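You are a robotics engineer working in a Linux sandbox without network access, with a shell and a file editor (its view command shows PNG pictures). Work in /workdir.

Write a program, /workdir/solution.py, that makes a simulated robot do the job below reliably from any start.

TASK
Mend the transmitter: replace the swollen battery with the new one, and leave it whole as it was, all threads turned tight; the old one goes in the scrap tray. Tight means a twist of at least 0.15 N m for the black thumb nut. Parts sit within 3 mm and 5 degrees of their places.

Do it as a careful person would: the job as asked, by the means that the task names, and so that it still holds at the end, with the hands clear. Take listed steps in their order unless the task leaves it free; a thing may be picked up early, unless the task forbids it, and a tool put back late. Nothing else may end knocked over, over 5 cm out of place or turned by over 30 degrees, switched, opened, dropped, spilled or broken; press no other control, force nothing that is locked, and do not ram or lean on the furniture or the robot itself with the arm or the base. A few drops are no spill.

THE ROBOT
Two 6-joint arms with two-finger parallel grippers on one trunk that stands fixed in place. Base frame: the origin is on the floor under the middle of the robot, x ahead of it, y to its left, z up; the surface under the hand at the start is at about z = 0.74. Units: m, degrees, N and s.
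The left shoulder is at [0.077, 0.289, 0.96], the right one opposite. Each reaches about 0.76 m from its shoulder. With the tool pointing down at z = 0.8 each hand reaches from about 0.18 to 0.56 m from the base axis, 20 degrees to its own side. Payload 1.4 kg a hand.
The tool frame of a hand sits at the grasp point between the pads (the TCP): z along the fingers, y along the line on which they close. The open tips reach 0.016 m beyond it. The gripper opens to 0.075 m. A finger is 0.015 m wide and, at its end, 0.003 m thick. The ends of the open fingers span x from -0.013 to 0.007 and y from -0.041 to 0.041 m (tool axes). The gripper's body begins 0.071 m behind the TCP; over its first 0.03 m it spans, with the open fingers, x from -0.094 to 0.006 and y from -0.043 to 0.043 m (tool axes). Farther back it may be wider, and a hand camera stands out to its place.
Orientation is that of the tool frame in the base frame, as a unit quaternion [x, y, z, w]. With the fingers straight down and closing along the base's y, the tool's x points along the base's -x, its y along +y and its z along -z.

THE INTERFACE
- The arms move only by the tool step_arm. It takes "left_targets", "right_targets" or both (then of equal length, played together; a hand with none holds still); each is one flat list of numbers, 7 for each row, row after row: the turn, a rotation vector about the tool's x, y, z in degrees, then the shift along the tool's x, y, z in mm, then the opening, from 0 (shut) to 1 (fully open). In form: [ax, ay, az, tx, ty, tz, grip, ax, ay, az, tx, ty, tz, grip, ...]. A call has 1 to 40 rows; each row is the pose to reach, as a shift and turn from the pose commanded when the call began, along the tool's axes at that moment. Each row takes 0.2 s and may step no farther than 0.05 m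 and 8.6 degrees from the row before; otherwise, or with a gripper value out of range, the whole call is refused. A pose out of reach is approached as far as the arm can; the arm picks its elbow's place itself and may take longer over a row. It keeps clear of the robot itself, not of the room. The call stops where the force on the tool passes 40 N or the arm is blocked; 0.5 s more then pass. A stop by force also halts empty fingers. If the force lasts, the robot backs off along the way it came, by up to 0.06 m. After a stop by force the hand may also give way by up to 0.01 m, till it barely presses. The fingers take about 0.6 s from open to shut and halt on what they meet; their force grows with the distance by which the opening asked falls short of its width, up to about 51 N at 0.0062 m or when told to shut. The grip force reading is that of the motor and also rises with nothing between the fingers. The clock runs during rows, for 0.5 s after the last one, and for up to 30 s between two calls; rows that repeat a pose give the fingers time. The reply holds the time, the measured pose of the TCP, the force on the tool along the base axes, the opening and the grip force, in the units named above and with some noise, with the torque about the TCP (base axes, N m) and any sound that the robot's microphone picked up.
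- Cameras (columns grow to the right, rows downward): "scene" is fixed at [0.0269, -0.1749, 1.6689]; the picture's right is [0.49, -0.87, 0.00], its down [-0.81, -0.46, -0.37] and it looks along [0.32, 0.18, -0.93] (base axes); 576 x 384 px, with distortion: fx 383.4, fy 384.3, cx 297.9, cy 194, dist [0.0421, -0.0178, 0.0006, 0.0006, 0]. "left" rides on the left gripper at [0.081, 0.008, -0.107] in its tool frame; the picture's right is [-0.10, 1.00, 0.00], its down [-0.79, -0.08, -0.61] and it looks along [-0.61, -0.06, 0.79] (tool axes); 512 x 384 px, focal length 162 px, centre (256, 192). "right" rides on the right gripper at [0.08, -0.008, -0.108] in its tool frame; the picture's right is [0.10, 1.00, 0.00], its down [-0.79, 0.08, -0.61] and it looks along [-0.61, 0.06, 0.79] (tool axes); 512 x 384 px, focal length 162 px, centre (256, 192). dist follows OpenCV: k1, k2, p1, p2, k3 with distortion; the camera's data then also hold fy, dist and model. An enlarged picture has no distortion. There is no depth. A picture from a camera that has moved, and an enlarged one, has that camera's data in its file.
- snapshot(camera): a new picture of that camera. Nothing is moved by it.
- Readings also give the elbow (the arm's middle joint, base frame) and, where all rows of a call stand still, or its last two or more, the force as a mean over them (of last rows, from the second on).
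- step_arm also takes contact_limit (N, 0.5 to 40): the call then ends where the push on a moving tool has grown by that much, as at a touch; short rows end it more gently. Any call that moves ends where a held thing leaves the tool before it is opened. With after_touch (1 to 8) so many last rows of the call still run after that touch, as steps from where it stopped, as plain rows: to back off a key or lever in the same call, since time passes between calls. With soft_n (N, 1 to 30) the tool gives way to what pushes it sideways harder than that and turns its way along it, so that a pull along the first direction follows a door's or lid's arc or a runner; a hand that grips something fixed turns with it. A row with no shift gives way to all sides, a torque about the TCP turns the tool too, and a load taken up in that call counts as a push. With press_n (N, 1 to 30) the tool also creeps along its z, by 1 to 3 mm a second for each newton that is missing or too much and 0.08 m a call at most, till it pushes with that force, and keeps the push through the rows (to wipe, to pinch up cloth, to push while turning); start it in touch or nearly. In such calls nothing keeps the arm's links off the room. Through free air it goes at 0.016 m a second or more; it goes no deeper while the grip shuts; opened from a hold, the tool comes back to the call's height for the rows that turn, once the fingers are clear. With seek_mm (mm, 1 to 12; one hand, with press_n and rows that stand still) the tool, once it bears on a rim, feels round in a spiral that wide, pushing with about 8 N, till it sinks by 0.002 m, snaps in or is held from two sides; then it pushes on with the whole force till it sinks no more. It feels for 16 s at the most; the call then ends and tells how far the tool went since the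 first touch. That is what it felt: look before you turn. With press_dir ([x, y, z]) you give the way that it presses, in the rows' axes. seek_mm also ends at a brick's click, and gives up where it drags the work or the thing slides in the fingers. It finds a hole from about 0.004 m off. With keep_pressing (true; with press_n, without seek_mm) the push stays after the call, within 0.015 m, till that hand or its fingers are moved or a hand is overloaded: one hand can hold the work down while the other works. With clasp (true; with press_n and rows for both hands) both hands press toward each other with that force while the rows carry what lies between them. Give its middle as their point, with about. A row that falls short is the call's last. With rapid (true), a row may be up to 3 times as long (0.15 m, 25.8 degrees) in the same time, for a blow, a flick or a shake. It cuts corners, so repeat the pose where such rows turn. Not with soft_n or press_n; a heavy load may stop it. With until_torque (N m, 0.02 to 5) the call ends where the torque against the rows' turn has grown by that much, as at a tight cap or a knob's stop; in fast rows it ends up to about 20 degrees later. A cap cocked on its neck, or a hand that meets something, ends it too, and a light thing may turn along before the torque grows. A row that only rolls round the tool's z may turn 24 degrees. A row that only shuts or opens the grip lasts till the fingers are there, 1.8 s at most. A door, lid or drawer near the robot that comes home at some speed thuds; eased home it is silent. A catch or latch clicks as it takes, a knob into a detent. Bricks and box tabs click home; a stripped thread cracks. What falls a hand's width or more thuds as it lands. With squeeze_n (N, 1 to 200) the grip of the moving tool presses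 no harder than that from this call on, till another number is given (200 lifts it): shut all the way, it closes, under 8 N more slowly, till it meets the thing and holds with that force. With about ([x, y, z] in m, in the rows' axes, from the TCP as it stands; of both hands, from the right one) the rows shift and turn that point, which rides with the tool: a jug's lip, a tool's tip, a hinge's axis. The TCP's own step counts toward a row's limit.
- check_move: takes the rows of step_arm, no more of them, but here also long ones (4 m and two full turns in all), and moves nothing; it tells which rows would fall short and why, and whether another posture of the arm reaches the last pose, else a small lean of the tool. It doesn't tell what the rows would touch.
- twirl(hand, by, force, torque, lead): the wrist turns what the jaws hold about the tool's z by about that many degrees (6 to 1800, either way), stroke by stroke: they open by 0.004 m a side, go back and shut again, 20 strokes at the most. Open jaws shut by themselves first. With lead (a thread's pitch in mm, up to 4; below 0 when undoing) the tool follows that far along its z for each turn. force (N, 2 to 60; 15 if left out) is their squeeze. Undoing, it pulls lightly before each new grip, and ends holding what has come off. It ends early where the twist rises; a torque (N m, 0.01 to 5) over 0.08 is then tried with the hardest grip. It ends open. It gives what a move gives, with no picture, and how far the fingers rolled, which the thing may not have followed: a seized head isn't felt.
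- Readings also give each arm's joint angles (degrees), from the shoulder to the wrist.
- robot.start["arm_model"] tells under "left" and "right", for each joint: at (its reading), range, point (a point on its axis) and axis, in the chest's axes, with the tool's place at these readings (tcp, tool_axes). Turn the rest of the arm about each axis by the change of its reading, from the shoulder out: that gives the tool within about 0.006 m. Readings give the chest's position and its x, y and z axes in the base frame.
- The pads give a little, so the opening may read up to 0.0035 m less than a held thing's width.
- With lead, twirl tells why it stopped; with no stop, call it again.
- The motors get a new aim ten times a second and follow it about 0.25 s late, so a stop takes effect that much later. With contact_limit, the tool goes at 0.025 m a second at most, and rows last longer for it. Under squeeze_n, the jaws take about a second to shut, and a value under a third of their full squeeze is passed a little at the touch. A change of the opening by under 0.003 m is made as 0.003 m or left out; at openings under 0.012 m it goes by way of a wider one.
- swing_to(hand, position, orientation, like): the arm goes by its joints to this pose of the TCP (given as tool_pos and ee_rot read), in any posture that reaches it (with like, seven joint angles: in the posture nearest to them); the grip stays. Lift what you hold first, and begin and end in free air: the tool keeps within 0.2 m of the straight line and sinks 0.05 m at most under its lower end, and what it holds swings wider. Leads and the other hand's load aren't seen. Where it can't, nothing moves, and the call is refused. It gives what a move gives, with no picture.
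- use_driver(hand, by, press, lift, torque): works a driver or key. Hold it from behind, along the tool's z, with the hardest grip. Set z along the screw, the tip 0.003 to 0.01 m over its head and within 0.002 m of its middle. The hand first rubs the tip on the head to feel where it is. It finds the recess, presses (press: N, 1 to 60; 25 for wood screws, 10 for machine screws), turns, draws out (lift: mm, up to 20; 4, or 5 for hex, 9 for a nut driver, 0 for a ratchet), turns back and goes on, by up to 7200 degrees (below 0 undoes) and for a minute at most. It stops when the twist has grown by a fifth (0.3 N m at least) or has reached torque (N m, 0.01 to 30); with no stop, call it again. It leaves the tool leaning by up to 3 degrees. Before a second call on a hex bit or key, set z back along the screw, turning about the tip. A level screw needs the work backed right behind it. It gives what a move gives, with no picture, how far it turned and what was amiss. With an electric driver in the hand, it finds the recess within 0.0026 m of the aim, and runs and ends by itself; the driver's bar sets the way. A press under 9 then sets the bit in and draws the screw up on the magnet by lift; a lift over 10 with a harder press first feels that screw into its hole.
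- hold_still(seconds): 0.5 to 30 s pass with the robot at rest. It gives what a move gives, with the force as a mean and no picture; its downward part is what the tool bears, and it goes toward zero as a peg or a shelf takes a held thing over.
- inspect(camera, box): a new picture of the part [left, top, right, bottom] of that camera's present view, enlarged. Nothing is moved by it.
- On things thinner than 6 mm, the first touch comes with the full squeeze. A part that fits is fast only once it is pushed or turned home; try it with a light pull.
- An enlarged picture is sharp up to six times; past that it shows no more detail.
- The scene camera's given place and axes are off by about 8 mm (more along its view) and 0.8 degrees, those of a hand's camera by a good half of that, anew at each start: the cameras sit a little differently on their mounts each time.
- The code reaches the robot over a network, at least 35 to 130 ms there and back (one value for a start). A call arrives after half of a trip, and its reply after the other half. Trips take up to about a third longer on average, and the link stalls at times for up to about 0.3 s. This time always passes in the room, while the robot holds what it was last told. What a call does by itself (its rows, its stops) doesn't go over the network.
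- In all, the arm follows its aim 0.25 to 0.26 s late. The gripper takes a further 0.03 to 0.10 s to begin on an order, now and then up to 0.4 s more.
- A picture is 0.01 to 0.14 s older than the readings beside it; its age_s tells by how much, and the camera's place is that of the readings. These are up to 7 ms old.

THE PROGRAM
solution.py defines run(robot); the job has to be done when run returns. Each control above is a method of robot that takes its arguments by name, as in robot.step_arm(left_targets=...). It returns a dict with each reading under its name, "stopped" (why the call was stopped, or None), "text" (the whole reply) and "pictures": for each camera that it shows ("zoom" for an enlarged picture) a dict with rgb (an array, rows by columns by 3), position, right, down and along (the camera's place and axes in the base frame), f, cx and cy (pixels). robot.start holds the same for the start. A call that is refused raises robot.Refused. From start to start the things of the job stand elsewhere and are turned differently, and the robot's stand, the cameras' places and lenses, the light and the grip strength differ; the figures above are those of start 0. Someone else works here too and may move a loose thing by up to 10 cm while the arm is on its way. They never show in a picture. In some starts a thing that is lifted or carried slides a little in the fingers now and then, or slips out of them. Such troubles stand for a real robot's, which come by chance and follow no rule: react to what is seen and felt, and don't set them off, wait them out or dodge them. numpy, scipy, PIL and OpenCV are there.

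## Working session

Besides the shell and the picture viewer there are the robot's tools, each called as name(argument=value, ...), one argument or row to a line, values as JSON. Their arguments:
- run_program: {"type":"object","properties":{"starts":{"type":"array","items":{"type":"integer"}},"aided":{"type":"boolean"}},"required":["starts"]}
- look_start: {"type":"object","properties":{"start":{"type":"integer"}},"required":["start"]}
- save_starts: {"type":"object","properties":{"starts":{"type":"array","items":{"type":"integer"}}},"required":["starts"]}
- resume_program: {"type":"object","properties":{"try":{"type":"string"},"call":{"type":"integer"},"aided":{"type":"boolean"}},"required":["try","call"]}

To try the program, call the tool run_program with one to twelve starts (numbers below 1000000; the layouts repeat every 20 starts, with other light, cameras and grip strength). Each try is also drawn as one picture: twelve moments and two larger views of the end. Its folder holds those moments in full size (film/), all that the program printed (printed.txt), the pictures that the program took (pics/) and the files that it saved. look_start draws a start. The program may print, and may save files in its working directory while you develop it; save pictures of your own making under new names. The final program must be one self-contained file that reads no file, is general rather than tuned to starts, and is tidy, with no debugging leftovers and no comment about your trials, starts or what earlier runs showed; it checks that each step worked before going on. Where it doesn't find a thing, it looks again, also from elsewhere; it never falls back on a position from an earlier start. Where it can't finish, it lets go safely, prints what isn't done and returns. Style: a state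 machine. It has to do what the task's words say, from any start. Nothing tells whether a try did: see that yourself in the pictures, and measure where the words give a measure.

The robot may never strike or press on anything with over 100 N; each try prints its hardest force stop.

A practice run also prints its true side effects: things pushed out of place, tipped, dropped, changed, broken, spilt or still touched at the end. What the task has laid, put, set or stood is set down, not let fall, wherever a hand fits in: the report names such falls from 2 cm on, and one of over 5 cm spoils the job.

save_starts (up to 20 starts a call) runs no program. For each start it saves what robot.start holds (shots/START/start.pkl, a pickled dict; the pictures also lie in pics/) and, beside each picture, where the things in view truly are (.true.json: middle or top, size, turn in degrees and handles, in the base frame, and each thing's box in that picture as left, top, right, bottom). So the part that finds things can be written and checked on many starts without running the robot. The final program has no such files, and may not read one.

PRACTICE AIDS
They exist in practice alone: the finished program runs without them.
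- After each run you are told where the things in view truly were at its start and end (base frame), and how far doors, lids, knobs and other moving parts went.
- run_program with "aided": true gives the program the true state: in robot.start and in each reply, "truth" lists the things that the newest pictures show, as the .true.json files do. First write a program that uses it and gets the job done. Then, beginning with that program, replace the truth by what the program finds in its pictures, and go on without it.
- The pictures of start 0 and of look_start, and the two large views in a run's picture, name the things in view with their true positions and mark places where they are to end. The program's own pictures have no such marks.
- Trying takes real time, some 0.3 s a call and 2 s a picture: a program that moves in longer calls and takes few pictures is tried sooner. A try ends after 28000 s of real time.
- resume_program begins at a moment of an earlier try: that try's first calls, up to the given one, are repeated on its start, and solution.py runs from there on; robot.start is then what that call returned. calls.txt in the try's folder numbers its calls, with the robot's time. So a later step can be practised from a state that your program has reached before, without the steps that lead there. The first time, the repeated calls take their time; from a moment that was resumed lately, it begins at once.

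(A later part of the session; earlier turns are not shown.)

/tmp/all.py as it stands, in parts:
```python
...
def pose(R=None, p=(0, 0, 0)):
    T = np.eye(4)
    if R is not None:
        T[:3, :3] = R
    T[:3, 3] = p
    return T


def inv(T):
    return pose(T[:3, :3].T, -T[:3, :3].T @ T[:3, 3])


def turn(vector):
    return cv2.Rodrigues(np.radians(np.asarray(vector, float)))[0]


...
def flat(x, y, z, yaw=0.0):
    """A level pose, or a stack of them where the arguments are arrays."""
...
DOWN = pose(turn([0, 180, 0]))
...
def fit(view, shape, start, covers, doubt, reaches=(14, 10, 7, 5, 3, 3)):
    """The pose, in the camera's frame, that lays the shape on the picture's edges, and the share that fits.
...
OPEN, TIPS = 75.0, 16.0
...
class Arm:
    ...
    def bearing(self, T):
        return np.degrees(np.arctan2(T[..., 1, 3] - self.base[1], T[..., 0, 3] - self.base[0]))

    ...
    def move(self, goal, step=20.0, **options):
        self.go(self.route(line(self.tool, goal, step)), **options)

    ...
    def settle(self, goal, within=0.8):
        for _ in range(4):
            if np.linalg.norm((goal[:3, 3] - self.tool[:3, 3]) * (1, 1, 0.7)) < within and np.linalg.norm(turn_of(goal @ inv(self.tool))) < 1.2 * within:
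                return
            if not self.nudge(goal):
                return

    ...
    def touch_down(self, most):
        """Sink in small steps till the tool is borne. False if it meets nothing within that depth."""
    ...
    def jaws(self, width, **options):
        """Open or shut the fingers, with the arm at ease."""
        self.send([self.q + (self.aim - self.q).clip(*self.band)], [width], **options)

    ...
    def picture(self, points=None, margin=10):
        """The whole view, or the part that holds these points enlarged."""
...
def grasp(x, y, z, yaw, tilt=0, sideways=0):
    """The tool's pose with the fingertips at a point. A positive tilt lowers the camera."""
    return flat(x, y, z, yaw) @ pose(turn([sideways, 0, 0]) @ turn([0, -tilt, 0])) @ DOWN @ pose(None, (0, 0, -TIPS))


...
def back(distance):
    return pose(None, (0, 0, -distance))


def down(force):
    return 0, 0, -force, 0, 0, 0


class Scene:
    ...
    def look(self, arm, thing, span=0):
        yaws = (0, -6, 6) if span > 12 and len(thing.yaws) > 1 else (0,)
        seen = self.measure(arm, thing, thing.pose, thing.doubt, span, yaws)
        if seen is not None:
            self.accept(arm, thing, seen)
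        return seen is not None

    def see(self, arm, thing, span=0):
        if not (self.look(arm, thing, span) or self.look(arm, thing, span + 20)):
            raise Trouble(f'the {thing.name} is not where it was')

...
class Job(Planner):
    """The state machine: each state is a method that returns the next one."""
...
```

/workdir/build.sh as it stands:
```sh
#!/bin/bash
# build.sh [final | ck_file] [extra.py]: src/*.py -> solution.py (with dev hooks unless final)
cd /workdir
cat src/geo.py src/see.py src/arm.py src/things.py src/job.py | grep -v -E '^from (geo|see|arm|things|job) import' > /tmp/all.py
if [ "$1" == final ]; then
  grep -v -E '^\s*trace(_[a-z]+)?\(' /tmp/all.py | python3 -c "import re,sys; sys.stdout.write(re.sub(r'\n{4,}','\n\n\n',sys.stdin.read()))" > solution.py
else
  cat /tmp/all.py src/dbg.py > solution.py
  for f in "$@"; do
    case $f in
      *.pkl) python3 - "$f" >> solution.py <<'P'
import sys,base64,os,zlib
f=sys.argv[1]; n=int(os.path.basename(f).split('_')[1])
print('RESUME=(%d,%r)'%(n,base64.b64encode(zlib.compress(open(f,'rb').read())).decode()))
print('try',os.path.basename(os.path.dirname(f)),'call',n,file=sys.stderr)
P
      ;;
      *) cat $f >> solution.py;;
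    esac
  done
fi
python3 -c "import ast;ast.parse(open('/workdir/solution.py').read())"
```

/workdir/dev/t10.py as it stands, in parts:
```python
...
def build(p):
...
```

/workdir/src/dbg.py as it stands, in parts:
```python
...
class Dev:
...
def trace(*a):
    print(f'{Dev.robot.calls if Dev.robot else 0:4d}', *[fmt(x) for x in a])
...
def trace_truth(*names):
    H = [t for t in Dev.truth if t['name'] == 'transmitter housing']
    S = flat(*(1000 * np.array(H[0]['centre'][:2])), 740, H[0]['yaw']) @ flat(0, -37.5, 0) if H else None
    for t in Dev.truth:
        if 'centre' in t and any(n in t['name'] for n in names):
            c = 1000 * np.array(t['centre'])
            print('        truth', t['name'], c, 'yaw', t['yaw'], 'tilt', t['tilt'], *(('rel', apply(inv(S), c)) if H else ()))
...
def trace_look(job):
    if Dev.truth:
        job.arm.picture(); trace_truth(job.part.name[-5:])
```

resume_program(
  try="015_start18",
  call=246,
  aided=true,
)

```text
start 18: the program ran to its end; ended at 396 s after 22 calls; force stops 0; side effects: rc swollen is still touched; picture: runs/016_start18/film.png
truly, at the start (base frame, m): transmitter housing middle [0.39, 0.302, 0.766], turned -117.0 degrees; screen board middle [0.357, 0.32, 0.774], turned -117.0 degrees; orange key pad middle [0.329, 0.334, 0.776], turned -117.0 degrees; white face plate middle [0.357, 0.32, 0.785], turned -117.0 degrees; new battery middle [0.23, 0.106, 0.749], turned -70.0 degrees; black thumb nut middle [0.35, 0.393, 0.786], turned -117.0 degrees; black thumb nut middle [0.293, 0.283, 0.786], turned -117.0 degrees; blue stick knob middle [0.398, 0.364, 0.79], turned -117.0 degrees; blue stick knob middle [0.345, 0.261, 0.79], turned -117.0 degrees; scrap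 top [0.285, -0.12, 0.744], turned -90.0 degrees; scrap tray middle [0.285, -0.12, 0.754], turned -90.0 degrees; leaflet middle [0.664, 0.169, 0.873], turned -90.0 degrees
truly, at the end (base frame, m): transmitter housing middle [0.384, 0.307, 0.766], turned -115.0 degrees; screen board middle [0.262, 0.462, 0.748], turned 1.0 degrees; orange key pad middle [0.263, 0.431, 0.75], turned 1.0 degrees; white face plate middle [0.439, 0.5, 0.752], turned -29.0 degrees; new battery middle [0.23, 0.106, 0.749], turned -70.0 degrees; black thumb nut middle [0.419, 0.121, 0.747], turned 92.0 degrees; black thumb nut middle [0.499, 0.181, 0.747], turned 146.0 degrees; blue stick knob middle [0.282, 0.197, 0.749], turned -121.0 degrees; blue stick knob middle [0.361, 0.16, 0.749], turned -122.0 degrees; swollen battery middle [0.352, 0.322, 0.767], turned -115.0 degrees; scrap top [0.285, -0.12, 0.744], turned -90.0 degrees; scrap tray middle [0.285, -0.12, 0.754], turned -90.0 degrees; leaflet middle [0.664, 0.169, 0.873], turned -90.0 degrees
15.0 tilt 0 rel [ 0.  37.5 26. ]
        truth swollen battery [350. 323. 757.] yaw -115.0 tilt 5 rel [ 0.3 -1.  17. ]
 265     . l t395 [346.9 324.0 763.8 y153.4 t18.0] F [3.1 0.4 3. ] Mz 0.02 w35.8 lead [ 0.46  0.15  1.44 -0.21 -0.63 -0.38]
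 266    fit transmitter q=0.82 d [ 0.3 -0.1  0.3] [-0.2  0.1 -0. ] at [350.2 322.9 740.3 y-116.2 t0.2] lean [ 0.2 -1.1 -0. ] lift 2.2
        truth transmitter housing [385. 307. 766.] yaw -115.0 tilt 0 rel [ 0.  37.5 26. ]
        truth swollen battery [350. 323. 758.] yaw -115.0 tilt 7 rel [ 0.3 -1.  18. ]
 267     . l t396 [349.6 322.7 774.5 y154.1 t0.3] F [-3.1  0.3 -0.1] Mz -0.05 w35.8 lead [-0.15  1.09 -0.99  0.47  0.84  0.39]
 268    fit transmitter q=0.89 d [ 0.7 -1.4  1.2] [-0.2  0.  -0.1] at [348.7 322.7 741.2 y-116.3 t0.2] lean [ 0.  -1.2 -0. ] lift 2.0
        truth transmitter housing [384. 307. 766.] yaw -115.0 tilt 0 rel [ 0.  37.5 26. ]
        truth swollen battery [352. 322. 767.] yaw -115.0 tilt 11 rel [-0.1  2.2 27. ]
STOPPED
```

```bash
cd /workdir && cut -c1-190 runs/016_start18/printed.txt
```

```text
 246 == pick t=0 cpu=1 swollen battery tray
 247     . l t383 [349.1 322.1 783.3 y154.0 t0.1] F [0.5 0.  0.5] Mz 0.0 w52.4 lead [-0.04  0.74  0.25 -0.41 -0.4  -0.41]
 248    fit transmitter q=0.90 d [ 0.4  0.1 -0.1] [-0.1  0.  -0.1] at [350.0 322.3 739.9 y-116.4 t0.1] lean [ 0.3 -1.1 -0. ] lift 0.9
 249     . l t385 [348.5 323.4 766.8 y153.8 t0.6] F [0.4 0.3 1.6] Mz 0.01 w52.4 lead [ 0.01  0.93  0.   -0.29  0.14 -0.3 ]
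 250     . l t386 [349.3 322.4 765.9 y153.9 t0.2] F [-1.3 -0.5  0.6] Mz 0.02 w52.4 lead [-0.01  0.58 -0.58 -0.19 -0.6  -0.35]
 251     . l t387 [349.0 322.0 762.2 y153.6 t0.5] F [0.  0.2 0.6] Mz 0.0 w52.4 lead [-0.07  0.76  0.11  0.02 -0.3  -0.07]
 252     . l t387 [348.5 321.9 761.3 y153.6 t0.5] F [1.1 0.9 4.7] Mz 0.04 w52.1 lead [-0.05  1.18  0.49 -0.88 -0.3  -0.08]
 252 touch True 0.30
 253  ## step_arm ['heard: pop']
 253     . l t389 [348.8 322.6 761.7 y153.8 t0.6] F [2.  0.4 3.8] Mz 0.04 w35.8 lead [-0.13  0.69  0.44 -0.46 -0.38 -0.1 ]
        truth new battery [230. 106. 749.] yaw -70.0 tilt 0 rel [247.7 -18.    9. ]
        truth swollen battery [351. 322. 754.] yaw -115.0 tilt 0 rel [ 0.8  0.3 14. ]
 255     . l t390 [348.6 323.0 761.8 y153.6 t2.4] F [2.4 0.4 4.6] Mz 0.07 w35.8 lead [ 0.32 -0.14  1.26 -1.88 -1.71 -0.61]
 256    fit transmitter q=0.90 d [-0.5 -0.2  0.1] [0.2 0.  0.1] at [350.2 322.8 740.1 y-116.3 t0.2] lean [ 0.2 -1.3 -0. ] lift 1.0
        truth transmitter housing [385. 307. 766.] yaw -115.0 tilt 0 rel [ 0.  37.5 26. ]
        truth swollen battery [351. 322. 755.] yaw -115.0 tilt 1 rel [ 0.8  0.3 15. ]
 257     . l t391 [348.3 323.2 762.8 y153.5 t5.7] F [1.1 0.2 3.9] Mz 0.03 w35.8 lead [ 0.58  0.2   1.01 -1.22 -1.81 -0.71]
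 258    fit transmitter q=0.90 d [-0.1  0.2 -0.3] [0.1 0.  0.1] at [350.3 322.8 739.7 y-116.2 t0.1] lean [ 0.3 -1.1 -0. ] lift 0.9
        truth transmitter housing [385. 307. 766.] yaw -115.0 tilt 0 rel [ 0.  37.5 26. ]
        truth swollen battery [350. 322. 756.] yaw -115.0 tilt 3 rel [ 1.2 -0.6 16. ]
 259     . l t392 [347.9 323.5 762.7 y153.7 t9.0] F [3.1 0.8 3.9] Mz 0.01 w35.8 lead [ 0.32  0.24  0.93 -0.66 -1.15 -0.52]
 260    fit transmitter q=0.91 d [-0.  -0.  -0.3] [-0.1 -0.1  0. ] at [350.3 322.9 739.7 y-116.2 t0.1] lean [ 0.3 -0.9 -0. ] lift 1.2
        truth transmitter housing [385. 307. 766.] yaw -115.0 tilt 0 rel [ 0.  37.5 26. ]
        truth swollen battery [350. 322. 756.] yaw -115.0 tilt 4 rel [ 1.2 -0.6 16. ]
 261     . l t393 [347.7 323.9 762.4 y153.6 t12.0] F [2.  0.2 3.2] Mz 0.04 w35.8 lead [ 0.32  0.04  1.12 -0.38 -0.98 -0.44]
 262    fit transmitter q=0.89 d [-0.3 -0.  -0.4] [-0.   0.2 -0. ] at [350.4 323.1 739.6 y-116.2 t0.2] lean [ 0.4 -1.1 -0. ] lift 1.5
        truth transmitter housing [385. 307. 766.] yaw -115.0 tilt 0 rel [ 0.  37.5 26. ]
        truth swollen battery [350. 323. 757.] yaw -115.0 tilt 4 rel [ 0.3 -1.  17. ]
 263     . l t394 [347.3 324.1 762.6 y153.7 t14.9] F [ 1.5 -1.1  3.3] Mz 0.09 w35.8 lead [ 0.26 -0.09  1.4  -0.34 -0.63 -0.47]
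 264    fit transmitter q=0.86 d [ 0.  -0.  -0.3] [-0.1 -0.1  0. ] at [350.4 323.1 739.7 y-116.2 t0.1] lean [ 0.2 -1.  -0. ] lift 1.9
        truth transmitter housing [385. 307. 766.] yaw -115.0 tilt 0 rel [ 0.  37.5 26. ]
        truth swollen battery [350. 323. 757.] yaw -115.0 tilt 5 rel [ 0.3 -1.  17. ]
 265     . l t395 [346.9 324.0 763.8 y153.4 t18.0] F [3.1 0.4 3. ] Mz 0.02 w35.8 lead [ 0.46  0.15  1.44 -0.21 -0.63 -0.38]
 266    fit transmitter q=0.82 d [ 0.3 -0.1  0.3] [-0.2  0.1 -0. ] at [350.2 322.9 740.3 y-116.2 t0.2] lean [ 0.2 -1.1 -0. ] lift 2.2
        truth transmitter housing [385. 307. 766.] yaw -115.0 tilt 0 rel [ 0.  37.5 26. ]
        truth swollen battery [350. 323. 758.] yaw -115.0 tilt 7 rel [ 0.3 -1.  18. ]
 267     . l t396 [349.6 322.7 774.5 y154.1 t0.3] F [-3.1  0.3 -0.1] Mz -0.05 w35.8 lead [-0.15  1.09 -0.99  0.47  0.84  0.39]
 268    fit transmitter q=0.89 d [ 0.7 -1.4  1.2] [-0.2  0.  -0.1] at [348.7 322.7 741.2 y-116.3 t0.2] lean [ 0.  -1.2 -0. ] lift 2.0
        truth transmitter housing [384. 307. 766.] yaw -115.0 tilt 0 rel [ 0.  37.5 26. ]
        truth swollen battery [352. 322. 767.] yaw -115.0 tilt 11 rel [-0.1  2.2 27. ]
STOPPED
                                                                                                                                                                                              
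```

```bash
cd /workdir
cat > x/bat1.py <<'E'
def pick(self):
    arm, part = self.arm, self.part
    def hold(h, tilt=0):
        return part.pose @ flat(0, 0, h, 90) @ pose(None, (-6.5, 0, 0)) @ pose(turn([0, -tilt, 0])) @ DOWN @ pose(None, (-6.5, 0, -TIPS))
    arm.move(hold(22), 12)
    self.see(arm, self.body)
    arm.settle(hold(22), 1.5)
    arm.move(hold(5), 6)
    arm.settle(hold(5), 1.2)
    arm.jaws(0, squeeze_n=15)
    arm.jaws(40)
    trace('touch', arm.touch_down(12), (inv(part.pose) @ arm.tool)[2, 3] - 16)
    h = (inv(part.pose) @ arm.tool)[2, 3] - 16
    arm.jaws(0, squeeze_n=5)
    arm.jaws(0, squeeze_n=20)
    trace_look(self)
    for tilt in (3, 6, 9, 12, 15, 18):
        arm.move(hold(h, tilt), push=down(5))
        pop = 'pop' in arm.reply['text']
        self.see(arm, self.body)
        trace_truth('swollen', 'housing')
        if pop: break
    arm.move(hold(h + 12, 0), 4)
    self.look(arm, self.body)
    trace_truth('swollen', 'housing')
    raise SystemExit
Job.pick = pick
E
./build.sh runs/015_start18/ck_0246_pick.pkl x/bat1.py
```

```text
try 015_start18 call 246
```

resume_program(
  try="015_start18",
  call=246,
  aided=true,
)

```text
start 18: the program ran to its end; ended at 395 s after 15 calls; force stops 0; side effects: rc swollen is still touched; picture: runs/017_start18/film.png
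truly, at the start (base frame, m): transmitter housing middle [0.39, 0.302, 0.766], turned -117.0 degrees; screen board middle [0.357, 0.32, 0.774], turned -117.0 degrees; orange key pad middle [0.329, 0.334, 0.776], turned -117.0 degrees; white face plate middle [0.357, 0.32, 0.785], turned -117.0 degrees; new battery middle [0.23, 0.106, 0.749], turned -70.0 degrees; black thumb nut middle [0.35, 0.393, 0.786], turned -117.0 degrees; black thumb nut middle [0.293, 0.283, 0.786], turned -117.0 degrees; blue stick knob middle [0.398, 0.364, 0.79], turned -117.0 degrees; blue stick knob middle [0.345, 0.261, 0.79], turned -117.0 degrees; scrap top [0.285, -0.12, 0.744], turned -90.0 degrees; scrap tray middle [0.285, -0.12, 0.754], turned -90.0 degrees; leaflet middle [0.664, 0.169, 0.873], turned -90.0 degrees
truly, at the end (base frame, m): transmitter housing middle [0.385, 0.307, 0.766], turned -115.0 degrees; screen board middle [0.262, 0.462, 0.748], turned 1.0 degrees; white face plate middle [0.439, 0.5, 0.752], turned -29.0 degrees; new battery middle [0.23, 0.106, 0.749], turned -70.0 degrees; black thumb nut middle [0.419, 0.121, 0.747], turned 92.0 degrees; black thumb nut middle [0.499, 0.181, 0.747], turned 146.0 degrees; blue stick knob middle [0.282, 0.197, 0.749], turned -121.0 degrees; blue stick knob middle [0.361, 0.16, 0.749], turned -122.0 degrees; swollen battery middle [0.35, 0.324, 0.764], turned -115.0 degrees; scrap top [0.285, -0.12, 0.744], turned -90.0 degrees; scrap tray middle [0.285, -0.12, 0.754], turned -90.0 degrees; leaflet middle [0.664, 0.169, 0.873], turned -90.0 degrees
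       truth swollen battery [351. 323. 754.] yaw -115.0 tilt 0 rel [-0.1 -0.1 14. ]
 258  ## step_arm ['heard: pop']
 258     . l t394 [350.4 322.7 762.5 y153.6 t2.9] F [ 1.  -0.3  4. ] Mz 0.02 w35.8 lead [ 0.26  0.03  1.33 -1.73 -1.24 -0.32]
 259    fit transmitter q=0.89 d [-0.7 -0.4 -0.2] [ 0.2 -0.   0.3] at [350.1 323.1 739.8 y-116.1 t0.2] lean [ 0.2 -1.2 -0. ] lift 0.9
        truth transmitter housing [385. 307. 766.] yaw -115.0 tilt 0 rel [ 0.  37.5 26. ]
        truth swollen battery [351. 322. 755.] yaw -116.0 tilt 2 rel [ 0.8  0.3 15. ]
 260     . l t395 [348.8 323.4 771.2 y154.3 t0.2] F [-1.3 -0.3 -0.1] Mz -0.02 w35.8 lead [-0.18  0.35 -0.72  0.73  0.49  0.17]
 261    fit transmitter q=0.88 d [ 0.7 -0.7  0.3] [-0.4  0.2 -0.1] at [349.0 322.8 740.3 y-116.2 t0.5] lean [ 0.3 -1.1 -0. ] lift 1.1
        truth transmitter housing [385. 307. 766.] yaw -115.0 tilt 0 rel [ 0.  37.5 26. ]
        truth swollen battery [350. 324. 764.] yaw -115.0 tilt 1 rel [-0.6 -1.4 24. ]
STOPPED
```

```bash
cd /workdir && cut -c1-150 runs/017_start18/printed.txt | grep -v "truth trans"
```

```text
 246 == pick t=0 cpu=0 swollen battery tray
 247     . l t383 [349.1 322.1 783.4 y154.0 t0.1] F [0.  0.3 0.8] Mz -0.02 w52.4 lead [-0.04  0.75  0.26 -0.43 -0.4  -0.41]
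 248    fit transmitter q=0.90 d [ 0.4  0.1 -0. ] [-0.1  0.  -0.1] at [350.0 322.3 740.0 y-116.4 t0.1] lean [ 0.3 -1.1 -0. ] lift 0.9
 249     . l t385 [348.5 323.6 767.2 y153.9 t0.4] F [-0.3 -0.2  1. ] Mz 0.03 w52.4 lead [-0.1   0.96  0.09 -0.45  0.25 -0.31]
 250     . l t386 [349.3 322.5 765.9 y153.8 t0.3] F [-0.8  0.3  0.4] Mz 0.06 w52.4 lead [-0.19  0.55 -0.04 -0.54 -0.33  0.02]
 251     . l t388 [350.3 322.1 765.0 y153.8 t0.7] F [-1.3 -0.3  0.8] Mz 0.02 w35.8 lead [-0.14  0.51 -0.17 -0.03 -0.25 -0.01]
 252     . l t389 [350.4 322.0 765.0 y153.8 t0.7] F [-0.5  0.5  0.9] Mz -0.03 w39.8 lead [-0.12  0.49 -0.15 -0.04 -0.25 -0.03]
 253     . l t390 [350.7 321.7 761.8 y153.8 t0.9] F [ 0.7 -0.5  0.7] Mz 0.03 w39.8 lead [-0.1   0.64  0.38 -0.23 -0.19 -0.06]
 254     . l t390 [350.8 321.7 761.2 y153.8 t0.9] F [0.6 0.7 4.3] Mz -0.01 w39.8 lead [-0.1   1.02  0.67 -1.03 -0.19 -0.06]
 254 touch True 0.21
 255     . l t392 [350.8 321.6 761.4 y153.9 t0.9] F [1.7 1.  3.5] Mz -0.05 w35.8 lead [-0.1   0.57  0.58 -0.58 -0.19 -0.17]
 256     . l t393 [350.7 321.6 761.4 y153.8 t0.9] F [1.1 0.9 3.6] Mz -0.01 w35.8 lead [-0.08  0.57  0.52 -0.52 -0.19 -0.  ]
        truth new battery [230. 106. 749.] yaw -70.0 tilt 0 rel [247.7 -18.    9. ]
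        truth swollen battery [351. 323. 754.] yaw -115.0 tilt 0 rel [-0.1 -0.1 14. ]
 258  ## step_arm ['heard: pop']
 258     . l t394 [350.4 322.7 762.5 y153.6 t2.9] F [ 1.  -0.3  4. ] Mz 0.02 w35.8 lead [ 0.26  0.03  1.33 -1.73 -1.24 -0.32]
 259    fit transmitter q=0.89 d [-0.7 -0.4 -0.2] [ 0.2 -0.   0.3] at [350.1 323.1 739.8 y-116.1 t0.2] lean [ 0.2 -1.2 -0. ] lift 0.9
        truth swollen battery [351. 322. 755.] yaw -116.0 tilt 2 rel [ 0.8  0.3 15. ]
 260     . l t395 [348.8 323.4 771.2 y154.3 t0.2] F [-1.3 -0.3 -0.1] Mz -0.02 w35.8 lead [-0.18  0.35 -0.72  0.73  0.49  0.17]
 261    fit transmitter q=0.88 d [ 0.7 -0.7  0.3] [-0.4  0.2 -0.1] at [349.0 322.8 740.3 y-116.2 t0.5] lean [ 0.3 -1.1 -0. ] lift 1.1
        truth swollen battery [350. 324. 764.] yaw -115.0 tilt 1 rel [-0.6 -1.4 24. ]
STOPPED
                                                                                                                                                      
```

```bash
cd /workdir
cat > x/nut1.py <<'E'
def yaws():
    Dev.job.arm.picture()
    return [(t['name'][:9], t['yaw']) for t in Dev.truth if 'nut' in t['name'] or 'housing' in t['name']]
def unscrew(self):
    Dev.job = self
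    arm, nut = self.arm, self.part
    arm.move(nut.pose @ self.grip @ back(5), 10)
    self.see(arm, self.body)
    def at(yaw): return flat(*nut.pose[:3, 3], arm.bearing(nut.pose) + yaw) @ grasp(0, 0, 5, 0)
    for squeeze in (4, 8, 14, 25):
        arm.move(at(20)); self.see(arm, self.body); arm.settle(at(20))
        arm.jaws(0, squeeze_n=squeeze); arm.jaws(0)
        trace('SQ', squeeze, yaws(), arm.reply['left_grip_force'])
        for yaw in (18, 16, 14, 10, 0):
            arm.move(at(yaw))
        trace('END', yaws())
        self.see(arm, self.body)
        arm.jaws(38); arm.jaws(38)
    # loosen slowly
    arm.move(at(0)); self.see(arm, self.body); arm.settle(at(0)); arm.jaws(0, squeeze_n=25); arm.jaws(0)
    for yaw in (1, 2, 3, 4, 5, 7, 10, 15, 25, 40, 60, 40, 25, 15, 10, 7, 4, 2, 0, -2, -4):
        arm.move(at(yaw))
    trace('END', yaws())
    raise SystemExit
Job.unscrew = unscrew
E
./build.sh runs/015_start18/ck_0068_unscrew.pkl x/nut1.py
```

```text
try 015_start18 call 68
```

resume_program(
  try="015_start18",
  call=68,
  aided=true,
)

```text
start 18: the program ran to its end; ended at 167 s after 97 calls; force stops 0; side effects: rc nut is still touched; picture: runs/018_start18/film.png
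truly, at the start (base frame, m): transmitter housing middle [0.39, 0.302, 0.766], turned -117.0 degrees; screen board middle [0.357, 0.32, 0.774], turned -117.0 degrees; orange key pad middle [0.329, 0.334, 0.776], turned -117.0 degrees; white face plate middle [0.357, 0.32, 0.785], turned -117.0 degrees; new battery middle [0.23, 0.106, 0.749], turned -70.0 degrees; black thumb nut middle [0.35, 0.393, 0.786], turned -117.0 degrees; black thumb nut middle [0.293, 0.283, 0.786], turned -117.0 degrees; blue stick knob middle [0.398, 0.364, 0.79], turned -117.0 degrees; blue stick knob middle [0.345, 0.261, 0.79], turned -117.0 degrees; scrap top [0.285, -0.12, 0.744], turned -90.0 degrees; scrap tray middle [0.285, -0.12, 0.754], turned -90.0 degrees; leaflet middle [0.664, 0.169, 0.873], turned -90.0 degrees
truly, at the end (base frame, m): transmitter housing middle [0.39, 0.303, 0.766], turned -117.0 degrees; screen board middle [0.357, 0.321, 0.774], turned -117.0 degrees; orange key pad middle [0.329, 0.335, 0.776], turned -117.0 degrees; white face plate middle [0.357, 0.321, 0.785], turned -117.0 degrees; new battery middle [0.23, 0.106, 0.749], turned -70.0 degrees; black thumb nut middle [0.35, 0.394, 0.786], turned -140.0 degrees; black thumb nut middle [0.293, 0.284, 0.786], turned -117.0 degrees; blue stick knob middle [0.282, 0.197, 0.749], turned -121.0 degrees; blue stick knob middle [0.361, 0.16, 0.749], turned -122.0 degrees; scrap top [0.285, -0.12, 0.744], turned -90.0 degrees; scrap tray middle [0.285, -0.12, 0.754], turned -90.0 degrees; leaflet middle [0.664, 0.169, 0.873], turned -90.0 degrees
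.44 -0.44  0.56 -0.98]
 158     . l t162 [347.0 391.7 799.7 y-151.0 t0.1] F [ 1.3 -0.1 -2. ] Mz 0.11 w20.7 lead [-0.42 -0.47 -0.78 -0.06  0.53 -1.39]
 159     . l t163 [346.6 391.6 799.4 y-154.1 t0.2] F [-2.3  0.4 -0.3] Mz 0.15 w20.7 lead [-0.39  0.79 -0.78  0.37  0.48 -1.36]
 160     . l t164 [346.6 391.2 799.5 y-157.2 t0.4] F [-3.  -0.6  1. ] Mz 0.12 w20.7 lead [-0.47  0.78 -0.75  0.31  0.09 -1.22]
 161     . l t165 [346.9 391.9 799.4 y-158.9 t0.3] F [-0.8  0.3  0.3] Mz 0.14 w20.7 lead [-0.47  0.6  -0.51  0.14  0.52 -1.47]
 162     . l t165 [347.7 392.2 799.7 y-160.9 t0.1] F [ 2.   0.8 -0.7] Mz 0.18 w20.7 lead [-0.48 -0.65 -0.49 -0.19  0.53 -1.48]
 163     . l t166 [348.2 392.0 799.7 y-162.8 t0.0] F [-0.4 -0.6 -2.9] Mz 0.12 w20.7 lead [-0.44 -0.64 -0.49 -0.09  0.53 -1.66]
 164     . l t167 [348.1 391.9 799.8 y-164.7 t0.0] F [-0.6 -0.8 -2.2] Mz 0.19 w20.7 lead [-0.42 -0.61 -0.51  0.38  0.51 -1.71]
 165 END [('transmitt', -117.0), ('black thu', -140.0), ('black thu', -117.0)]
STOPPED
```

```bash
cd /workdir && cut -c1-150 runs/018_start18/printed.txt | sed -E 's/ +/ /g; s/lead \[([-0-9. ]*) ([-0-9.]+) ?\]/lead6 \2/' | cut -c1-110
```

```text
 68 == unscrew t=0 cpu=1 thumb nut table
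 69 . l t86 [350.7 394.6 799.6 y151.6 t0.4] F [1.3 0.2 0.4] Mz -0.03 w38.4 lead6 0.56
 70 fit transmitter q=0.95 d [0.9 0.6 0. ] [ 0. -0.1 -0.3] at [355.5 319.2 740.0 y-118.6 t0.1] lean [-0.2 -1.2
 71 . l t89 [352.1 391.7 799.7 y-142.3 t0.5] F [ 1.8 0.3 -0.9] Mz -0.02 w38.4 lead6 0.5
 72 fit transmitter q=1.00 d [1.3 0.1 1. ] [ 0.5 -0.2 0.3] at [355.0 318.1 741.0 y-118.3 t0.5] lean [-0.1 -1.3
 73 . l t90 [348.2 391.5 798.8 y-142.2 t0.4] F [ 2.4 -1.2 -1.2] Mz -0.04 w38.4 lead6 -0.59
 74 . l t92 [348.2 392.5 800.4 y-142.6 t0.2] F [ 1.8 -0.2 0.2] Mz -0.01 w38.4 lead6 -0.24
 75 . l t93 [349.2 392.2 800.4 y-142.1 t0.3] F [ 0.8 0.3 -0.2] Mz 0.0 w38.4 lead6 0.45
 76 . l t95 [350.4 392.2 799.6 y-141.8 t0.7] F [1. 0.1 0.6] Mz 0.0 w21.0 lead6 0.1
 77 . l t96 [350.2 392.4 799.7 y-141.7 t0.7] F [ 1.1 -0.7 0.5] Mz 0.0 w21.0 lead6 0.05
 78 SQ 4 [('transmitt', -117.0), ('black thu', -117.0), ('black thu', -117.0)] 7.90
 79 . l t97 [349.9 393.1 799.5 y-143.4 t0.1] F [-0.2 -0.5 -0.3] Mz 0.1 w21.0 lead6 -0.97
 80 . l t98 [350.3 392.3 799.4 y-145.2 t0.3] F [ 2.2 -0.6 -0.3] Mz 0.06 w21.3 lead6 -1.17
 81 . l t98 [350.3 392.1 799.5 y-147.2 t0.3] F [ 0. -0.9 -3.7] Mz 0.09 w21.3 lead6 -1.18
 82 . l t99 [350.4 392.1 799.6 y-151.0 t0.5] F [-0.3 -1.3 -2.5] Mz 0.08 w21.3 lead6 -1.41
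 83 . l t101 [351.2 392.2 799.4 y-161.3 t0.3] F [ 0.3 -1. 0.8] Mz 0.09 w21.8 lead6 -1.23
 84 END [('transmitt', -117.0), ('black thu', -130.0), ('black thu', -117.0)]
 85 fit transmitter q=0.98 d [ 0.5 -0.5 -0.7] [-0.2 0.1 -0.5] at [354.0 318.2 739.3 y-118.8 t0.3] lean [ 0.3 -
 86 . l t102 [350.2 392.6 799.4 y-161.4 t0.4] F [-1.7 -0.3 0.9] Mz 0.02 w37.8 lead6 -0.09
 87 . l t103 [350.6 393.1 799.5 y-161.4 t0.4] F [-1.2 -0.1 -0.1] Mz -0.02 w37.8 lead6 -0.03
 88 . l t104 [349.4 392.7 799.5 y-142.3 t0.6] F [ 2.8 0.1 -0.3] Mz 0.01 w37.8 lead6 0.28
 89 fit transmitter q=1.00 d [-1.2 0.3 0.4] [ 0.1 -0.1 0.5] at [354.9 318.8 740.4 y-118.4 t0.1] lean [ 0.1 -1.
 90 . l t105 [349.4 392.7 799.3 y-142.1 t0.6] F [ 1.5 -0.4 -0.5] Mz -0.05 w22.1 lead6 0.09
 91 . l t106 [349.2 392.9 799.3 y-142.1 t0.6] F [ 2.1 -0.1 0.1] Mz -0.05 w21.8 lead6 0.13
 92 SQ 8 [('transmitt', -117.0), ('black thu', -130.0), ('black thu', -117.0)] 10.90
 93 . l t107 [348.8 391.9 799.4 y-143.6 t0.1] F [-2.3 -0.9 0.3] Mz 0.04 w21.8 lead6 -0.91
 94 . l t108 [349.2 391.4 799.4 y-145.3 t0.3] F [-2.8 -1.2 -0.7] Mz 0.07 w21.6 lead6 -1.14
 95 . l t108 [349.0 392.5 799.6 y-147.6 t0.0] F [ 1.4 0.8 -0.7] Mz 0.06 w21.6 lead6 -0.83
 96 . l t109 [349.9 392.6 799.0 y-151.5 t0.4] F [-2.1 -1.4 1.1] Mz 0.01 w21.3 lead6 -0.83
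 97 . l t110 [350.5 392.8 799.0 y-160.9 t0.4] F [-1. -1. 1.5] Mz 0.15 w21.3 lead6 -1.4
 98 END [('transmitt', -117.0), ('black thu', -132.0), ('black thu', -117.0)]
 99 fit transmitter q=0.98 d [ 1.2 -1.4 -0.2] [-0.3 -0.1 -0.1] at [353.1 318.5 739.8 y-118.5 t0.3] lean [ 0.2 
 100 . l t112 [350.0 393.3 799.5 y-161.3 t0.6] F [-0.4 -1.4 0.6] Mz 0.01 w38.4 lead6 0.13
 101 . l t112 [350.5 393.6 798.8 y-161.1 t0.6] F [-1.8 -0.3 1. ] Mz 0.0 w38.4 lead6 0.04
 102 . l t114 [345.8 393.1 799.3 y-142.2 t0.4] F [ 1.5 0.4 -0.2] Mz -0.04 w38.4 lead6 0.52
 103 fit transmitter q=1.00 d [-0.7 0.2 0.3] [ 0.1 -0. 0.4] at [354.0 319.0 740.3 y-118.1 t0.1] lean [ 0. -1.4
 104 . l t115 [348.5 392.1 800.2 y-141.9 t0.4] F [ 0.6 0.6 -0.4] Mz 0.0 w38.4 lead6 0.25
 105 . l t116 [344.9 393.3 798.8 y-142.1 t0.6] F [1.2 0.7 0. ] Mz 0.01 w38.4 lead6 -0.31
 106 . l t117 [348.4 392.9 800.5 y-142.1 t1.2] F [ 1.5 0.4 -1.7] Mz 0.01 w38.4 lead6 -0.28
 107 . l t119 [349.1 392.8 800.4 y-142.1 t1.4] F [0.1 0.3 0.7] Mz 0.04 w38.4 lead6 -0.36
 108 . l t119 [349.1 392.1 800.6 y-142.4 t1.3] F [-0.2 0. -1. ] Mz 0.01 w29.4 lead6 -0.15
 109 . l t120 [349.1 392.6 800.7 y-142.3 t1.4] F [-1.4 0.8 0.4] Mz -0.03 w22.1 lead6 -0.09
 110 SQ 14 [('transmitt', -117.0), ('black thu', -133.0), ('black thu', -117.0)] 9.30
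 111 . l t121 [348.6 392.6 800.5 y-143.6 t0.5] F [-2.8 -1.4 2. ] Mz 0.06 w22.1 lead6 -0.67
 112 . l t122 [349.0 392.1 800.6 y-145.1 t0.5] F [-0.4 -1.4 0.9] Mz 0.06 w22.1 lead6 -1.26
 113 . l t123 [349.3 392.5 800.6 y-147.2 t0.4] F [-0.9 -0.9 0.7] Mz 0.06 w21.6 lead6 -1.05
 114 . l t124 [349.4 393.3 800.7 y-151.4 t0.4] F [-2.3 -1.8 -0.1] Mz 0.03 w21.3 lead6 -0.8
 115 . l t125 [350.3 392.8 800.3 y-160.4 t0.6] F [ 1. -1.3 3.7] Mz 0.12 w21.0 lead6 -1.75
 116 END [('transmitt', -117.0), ('black thu', -135.0), ('black thu', -117.0)]
 117 fit transmitter q=0.98 d [ 0.4 0.1 -0.4] [ 0. 0.1 -0.4] at [353.8 318.7 739.6 y-118.4 t0.1] lean [ 0.1 -1
 118 . l t126 [350.0 393.2 800.6 y-160.8 t0.5] F [-0.3 0. 0. ] Mz 0.02 w37.8 lead6 0.08
 119 . l t127 [349.9 393.3 800.6 y-160.8 t0.6] F [-0.1 -0.6 0.2] Mz 0.01 w37.8 lead6 0.15
 120 . l t128 [351.0 393.5 799.5 y-142.2 t0.5] F [1.8 1. 0.3] Mz -0.02 w37.8 lead6 0.43
 121 fit transmitter q=1.00 d [-1.3 0.5 0.3] [ 0.1 -0. 0.5] at [354.8 319.5 740.3 y-118.0 t0.1] lean [ 0. -1.2
 122 . l t129 [351.3 393.2 800.9 y-141.9 t0.5] F [ 1.4 0.3 -0.3] Mz 0.01 w37.8 lead6 0.08
 123 . l t130 [348.1 392.7 800.0 y-142.0 t0.2] F [0.8 0. 0. ] Mz -0.01 w37.8 lead6 -0.33
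 124 . l t132 [347.9 392.6 800.0 y-142.3 t0.3] F [ 2.4 -1.1 0.2] Mz -0.02 w21.8 lead6 -0.06
 125 . l t133 [347.8 392.6 800.0 y-142.3 t0.3] F [ 1.2 -0.2 0.3] Mz 0.01 w21.8 lead6 -0.05
 126 SQ 25 [('transmitt', -117.0), ('black thu', -136.0), ('black thu', -117.0)] 23.60
 127 . l t133 [347.6 392.4 799.8 y-143.2 t0.2] F [ 0.1 -1. -0.7] Mz 0.07 w21.8 lead6 -1.09
 128 . l t134 [348.1 391.9 799.7 y-145.1 t0.5] F [-1.5 -0.1 1.5] Mz 0.08 w21.8 lead6 -1.16
 129 . l t135 [348.5 392.3 799.5 y-147.0 t0.5] F [-0.1 -2.2 2.5] Mz 0.08 w21.6 lead6 -1.2
 130 . l t136 [348.9 392.3 799.5 y-151.5 t0.5] F [-3.1 -0.8 -0.1] Mz 0.02 w21.3 lead6 -0.79
 131 . l t138 [349.8 393.1 799.5 y-160.6 t0.6] F [ 0. -1.4 0.1] Mz 0.17 w20.7 lead6 -1.57
 132 END [('transmitt', -117.0), ('black thu', -138.0), ('black thu', -117.0)]
 133 fit transmitter q=0.97 d [ 1.2 -1. -0.3] [-0.2 0.1 -0.4] at [353.3 319.0 739.7 y-118.4 t0.2] lean [ 0.1 -
 134 . l t139 [350.0 394.2 799.2 y-160.6 t0.9] F [ 0. -0.9 0.2] Mz 0.01 w37.5 lead6 -0.16
 135 . l t140 [349.3 395.2 799.0 y-160.7 t0.7] F [-0.9 -0.6 0.5] Mz 0.01 w37.5 lead6 0.06
 136 . l t141 [347.3 395.7 799.9 y-161.8 t0.2] F [ 0.3 -0.2 -0.9] Mz 0.04 w37.5 lead6 -0.21
 137 fit transmitter q=0.97 d [0.1 0.5 0.3] [ 0.1 -0.1 -0. ] at [353.8 318.5 740.3 y-118.4 t0.1] lean [-0.1 -1
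 138 . l t142 [347.5 394.2 800.7 y-161.8 t0.1] F [-1.4 -0.5 -0.7] Mz -0.03 w37.5 lead6 -0.23
 139 . l t143 [348.5 393.6 801.1 y-162.2 t0.1] F [ 0. -0.4 -0.9] Mz -0.01 w37.5 lead6 -0.11
 140 . l t144 [349.5 391.5 800.6 y-162.6 t0.2] F [-1.5 0.1 2.2] Mz 0.02 w37.5 lead6 0.2
 141 . l t146 [348.0 392.9 799.3 y-162.2 t0.2] F [-0.1 -0.1 0.5] Mz -0.01 w37.5 lead6 0.27
 142 . l t147 [347.8 393.2 799.3 y-162.2 t0.2] F [-0.6 -0.4 1.1] Mz -0.03 w20.7 lead6 0.27
 143 . l t148 [347.7 393.1 799.3 y-162.2 t0.3] F [-0.5 -1. 2. ] Mz -0.04 w20.7 lead6 0.25
 144 . l t148 [348.3 393.2 799.4 y-161.9 t0.1] F [ 0.8 0.2 -0.2] Mz -0.06 w20.7 lead6 1.03
 145 . l t149 [348.2 393.1 799.5 y-161.7 t0.1] F [ 0.7 1. -0.3] Mz -0.12 w20.7 lead6 1.63
 146 . l t150 [348.3 393.2 799.5 y-160.5 t0.1] F [ 3.2 0.8 -1.1] Mz -0.15 w20.7 lead6 1.5
 147 . l t151 [348.2 393.0 799.6 y-159.5 t0.2] F [ 1.1 0.4 -0.3] Mz -0.12 w20.7 lead6 1.44
 148 . l t152 [348.1 393.1 799.6 y-158.6 t0.1] F [ 1.8 0.7 -1.1] Mz -0.1 w20.7 lead6 1.52
 149 . l t152 [348.3 393.1 799.4 y-156.4 t0.1] F [1.7 0.1 1.9] Mz -0.11 w20.7 lead6 1.34
 150 . l t153 [348.2 392.8 799.5 y-153.4 t0.1] F [ 0.3 0.8 -0.9] Mz -0.07 w20.7 lead6 1.37
 151 . l t154 [348.3 392.7 799.6 y-148.2 t0.3] F [ 1.4 1.2 -0.8] Mz -0.08 w20.7 lead6 1.19
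 152 . l t155 [348.1 392.8 799.5 y-138.0 t0.1] F [ 1. -0.9 -0.6] Mz -0.07 w20.7 lead6 1.06
 153 . l t156 [348.4 392.4 799.5 y-122.8 t0.2] F [1.7 0.4 1.1] Mz -0.09 w20.7 lead6 0.75
 154 . l t158 [348.5 391.7 799.4 y-102.7 t0.1] F [2.6 0.8 0.6] Mz -0.08 w20.7 lead6 0.57
 155 . l t159 [346.9 391.1 799.2 y-122.0 t0.2] F [-3.5 -2.9 0.9] Mz 0.05 w20.7 lead6 -0.58
 156 . l t160 [346.9 391.5 799.5 y-136.6 t0.5] F [ 0.5 -1.9 -1.5] Mz 0.13 w20.7 lead6 -0.87
 157 . l t161 [346.9 391.6 799.4 y-146.5 t0.4] F [-2.5 -0.6 -0.7] Mz 0.1 w20.7 lead6 -0.98
 158 . l t162 [347.0 391.7 799.7 y-151.0 t0.1] F [ 1.3 -0.1 -2. ] Mz 0.11 w20.7 lead6 -1.39
 159 . l t163 [346.6 391.6 799.4 y-154.1 t0.2] F [-2.3 0.4 -0.3] Mz 0.15 w20.7 lead6 -1.36
 160 . l t164 [346.6 391.2 799.5 y-157.2 t0.4] F [-3. -0.6 1. ] Mz 0.12 w20.7 lead6 -1.22
 161 . l t165 [346.9 391.9 799.4 y-158.9 t0.3] F [-0.8 0.3 0.3] Mz 0.14 w20.7 lead6 -1.47
 162 . l t165 [347.7 392.2 799.7 y-160.9 t0.1] F [ 2. 0.8 -0.7] Mz 0.18 w20.7 lead6 -1.48
 163 . l t166 [348.2 392.0 799.7 y-162.8 t0.0] F [-0.4 -0.6 -2.9] Mz 0.12 w20.7 lead6 -1.66
 164 . l t167 [348.1 391.9 799.8 y-164.7 t0.0] F [-0.6 -0.8 -2.2] Mz 0.19 w20.7 lead6 -1.71
 165 END [('transmitt', -117.0), ('black thu', -140.0), ('black thu', -117.0)]
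STOPPED
 
```

```bash
cd /workdir
cat > x/nut1.py <<'E'
def yaws():
    Dev.job.arm.picture()
    return [t['yaw'] for t in Dev.truth if 'nut' in t['name'] or 'housing' in t['name']]
def trace_move(a): pass
def unscrew(self):
    Dev.job = self
    arm, nut = self.arm, self.part
    arm.move(nut.pose @ self.grip @ back(5), 10)
    self.see(arm, self.body)
    def at(yaw): return flat(*nut.pose[:3, 3], arm.bearing(nut.pose) + yaw) @ grasp(0, 0, 5, 0)
    for squeeze, push in ((15, 0), (25, 0), (200, 0), (200, 12)):
        arm.move(at(50)); self.see(arm, self.body); arm.settle(at(50))
        arm.jaws(0, squeeze_n=squeeze); arm.jaws(0)
        trace('SQ', squeeze, yaws(), arm.reply['left_grip_force'])
        for yaw in range(38, -50, -12):
            arm.move(at(yaw), push=down(push))
            trace(yaw, (arm.aim - arm.q)[5], arm.reply['left_wrist_torque'][2], arm.width, yaws())
        self.see(arm, self.body, 20)
        arm.jaws(38); arm.jaws(38)
    raise SystemExit
Job.unscrew = unscrew
E
./build.sh runs/015_start18/ck_0068_unscrew.pkl x/nut1.py
```

```text
try 015_start18 call 68
```

resume_program(
  try="015_start18",
  call=68,
  aided=true,
)

```text
start 18: the program ran to its end; ended at 131 s after 52 calls; force stops 0; side effects: none; picture: runs/019_start18/film.png
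truly, at the start (base frame, m): transmitter housing middle [0.39, 0.302, 0.766], turned -117.0 degrees; screen board middle [0.357, 0.32, 0.774], turned -117.0 degrees; orange key pad middle [0.329, 0.334, 0.776], turned -117.0 degrees; white face plate middle [0.357, 0.32, 0.785], turned -117.0 degrees; new battery middle [0.23, 0.106, 0.749], turned -70.0 degrees; black thumb nut middle [0.35, 0.393, 0.786], turned -117.0 degrees; black thumb nut middle [0.293, 0.283, 0.786], turned -117.0 degrees; blue stick knob middle [0.398, 0.364, 0.79], turned -117.0 degrees; blue stick knob middle [0.345, 0.261, 0.79], turned -117.0 degrees; scrap top [0.285, -0.12, 0.744], turned -90.0 degrees; scrap tray middle [0.285, -0.12, 0.754], turned -90.0 degrees; leaflet middle [0.664, 0.169, 0.873], turned -90.0 degrees
truly, at the end (base frame, m): transmitter housing middle [0.388, 0.306, 0.766], turned -116.0 degrees; screen board middle [0.354, 0.322, 0.774], turned -115.0 degrees; orange key pad middle [0.325, 0.336, 0.776], turned -115.0 degrees; white face plate middle [0.354, 0.322, 0.785], turned -116.0 degrees; new battery middle [0.23, 0.106, 0.749], turned -70.0 degrees; black thumb nut middle [0.345, 0.396, 0.786], turned -159.0 degrees; black thumb nut middle [0.291, 0.284, 0.786], turned -116.0 degrees; blue stick knob middle [0.282, 0.197, 0.749], turned -121.0 degrees; blue stick knob middle [0.361, 0.16, 0.749], turned -122.0 degrees; scrap top [0.285, -0.12, 0.744], turned -90.0 degrees; scrap tray middle [0.285, -0.12, 0.754], turned -90.0 degrees; leaflet middle [0.664, 0.169, 0.873], turned -90.0 degrees
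7.0, -150.0, -117.0]
  95 -46 -0.96 0.07 21.80 [-117.0, -150.0, -117.0]
  96    fit transmitter q=0.95 d [-1.3 -0.  -0.8] [-0.2  0.3 -0.4] at [355.4 319.3 739.2 y-118.8 t0.4] lean [ 0.4 -1.2 -0. ] lift 0.2
 100    fit transmitter q=1.00 d [ 1.3 -0.2  0.6] [ 0.2 -0.2  0.3] at [354.6 317.8 740.6 y-118.4 t0.3] lean [-0.  -1.1 -0. ] lift 0.5
 107 SQ 25 [-117.0, -150.0, -117.0] 24.10
 109 38 -0.85 -0.03 21.00 [-117.0, -150.0, -117.0]
 111 26 -2.36 0.27 20.70 [-118.0, -153.0, -118.0]
 113 14 -2.58 0.38 21.00 [-118.0, -161.0, -118.0]
 115 2 -2.34 0.30 21.80 [-118.0, -161.0, -118.0]
 117 -10 -1.23 0.07 20.70 [-118.0, -162.0, -118.0]
 119 -22 -1.66 0.17 20.20 [-118.0, -162.0, -118.0]
 120  ## step_arm ['stopped in row 3 (left hand): the held thing left the tool; the commanded pose is now the measured one']
unscrew: the left arm was stopped: stopped in row 3 (left hand): the held thing left the tool; the commanded pose is now the measured one
 120 == recover t=131 cpu=1 thumb nut table
STOPPED
```

```bash
cd /workdir && grep -v "  fit" runs/019_start18/printed.txt | cut -c1-100 | head -24
```

```text
  68 == unscrew t=0 cpu=0 thumb nut table
  79 SQ 15 [-117.0, -117.0, -117.0] 8.90
  81 38 -1.07 0.12 22.40 [-117.0, -121.0, -117.0]
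  83 26 -0.71 0.02 21.60 [-117.0, -121.0, -117.0]
  85 14 -1.28 0.11 21.00 [-117.0, -123.0, -117.0]
  87 2 -1.75 0.13 20.70 [-117.0, -135.0, -117.0]
  89 -10 -1.88 0.22 20.70 [-117.0, -145.0, -117.0]
  91 -22 -2.21 0.20 21.30 [-117.0, -150.0, -117.0]
  93 -34 -1.69 0.11 22.10 [-117.0, -150.0, -117.0]
  95 -46 -0.96 0.07 21.80 [-117.0, -150.0, -117.0]
 107 SQ 25 [-117.0, -150.0, -117.0] 24.10
 109 38 -0.85 -0.03 21.00 [-117.0, -150.0, -117.0]
 111 26 -2.36 0.27 20.70 [-118.0, -153.0, -118.0]
 113 14 -2.58 0.38 21.00 [-118.0, -161.0, -118.0]
 115 2 -2.34 0.30 21.80 [-118.0, -161.0, -118.0]
 117 -10 -1.23 0.07 20.70 [-118.0, -162.0, -118.0]
 119 -22 -1.66 0.17 20.20 [-118.0, -162.0, -118.0]
 120  ## step_arm ['stopped in row 3 (left hand): the held thing left the tool; the commanded pose i
unscrew: the left arm was stopped: stopped in row 3 (left hand): the held thing left the tool; the c
 120 == recover t=131 cpu=1 thumb nut table
STOPPED
                                                                                                    
```

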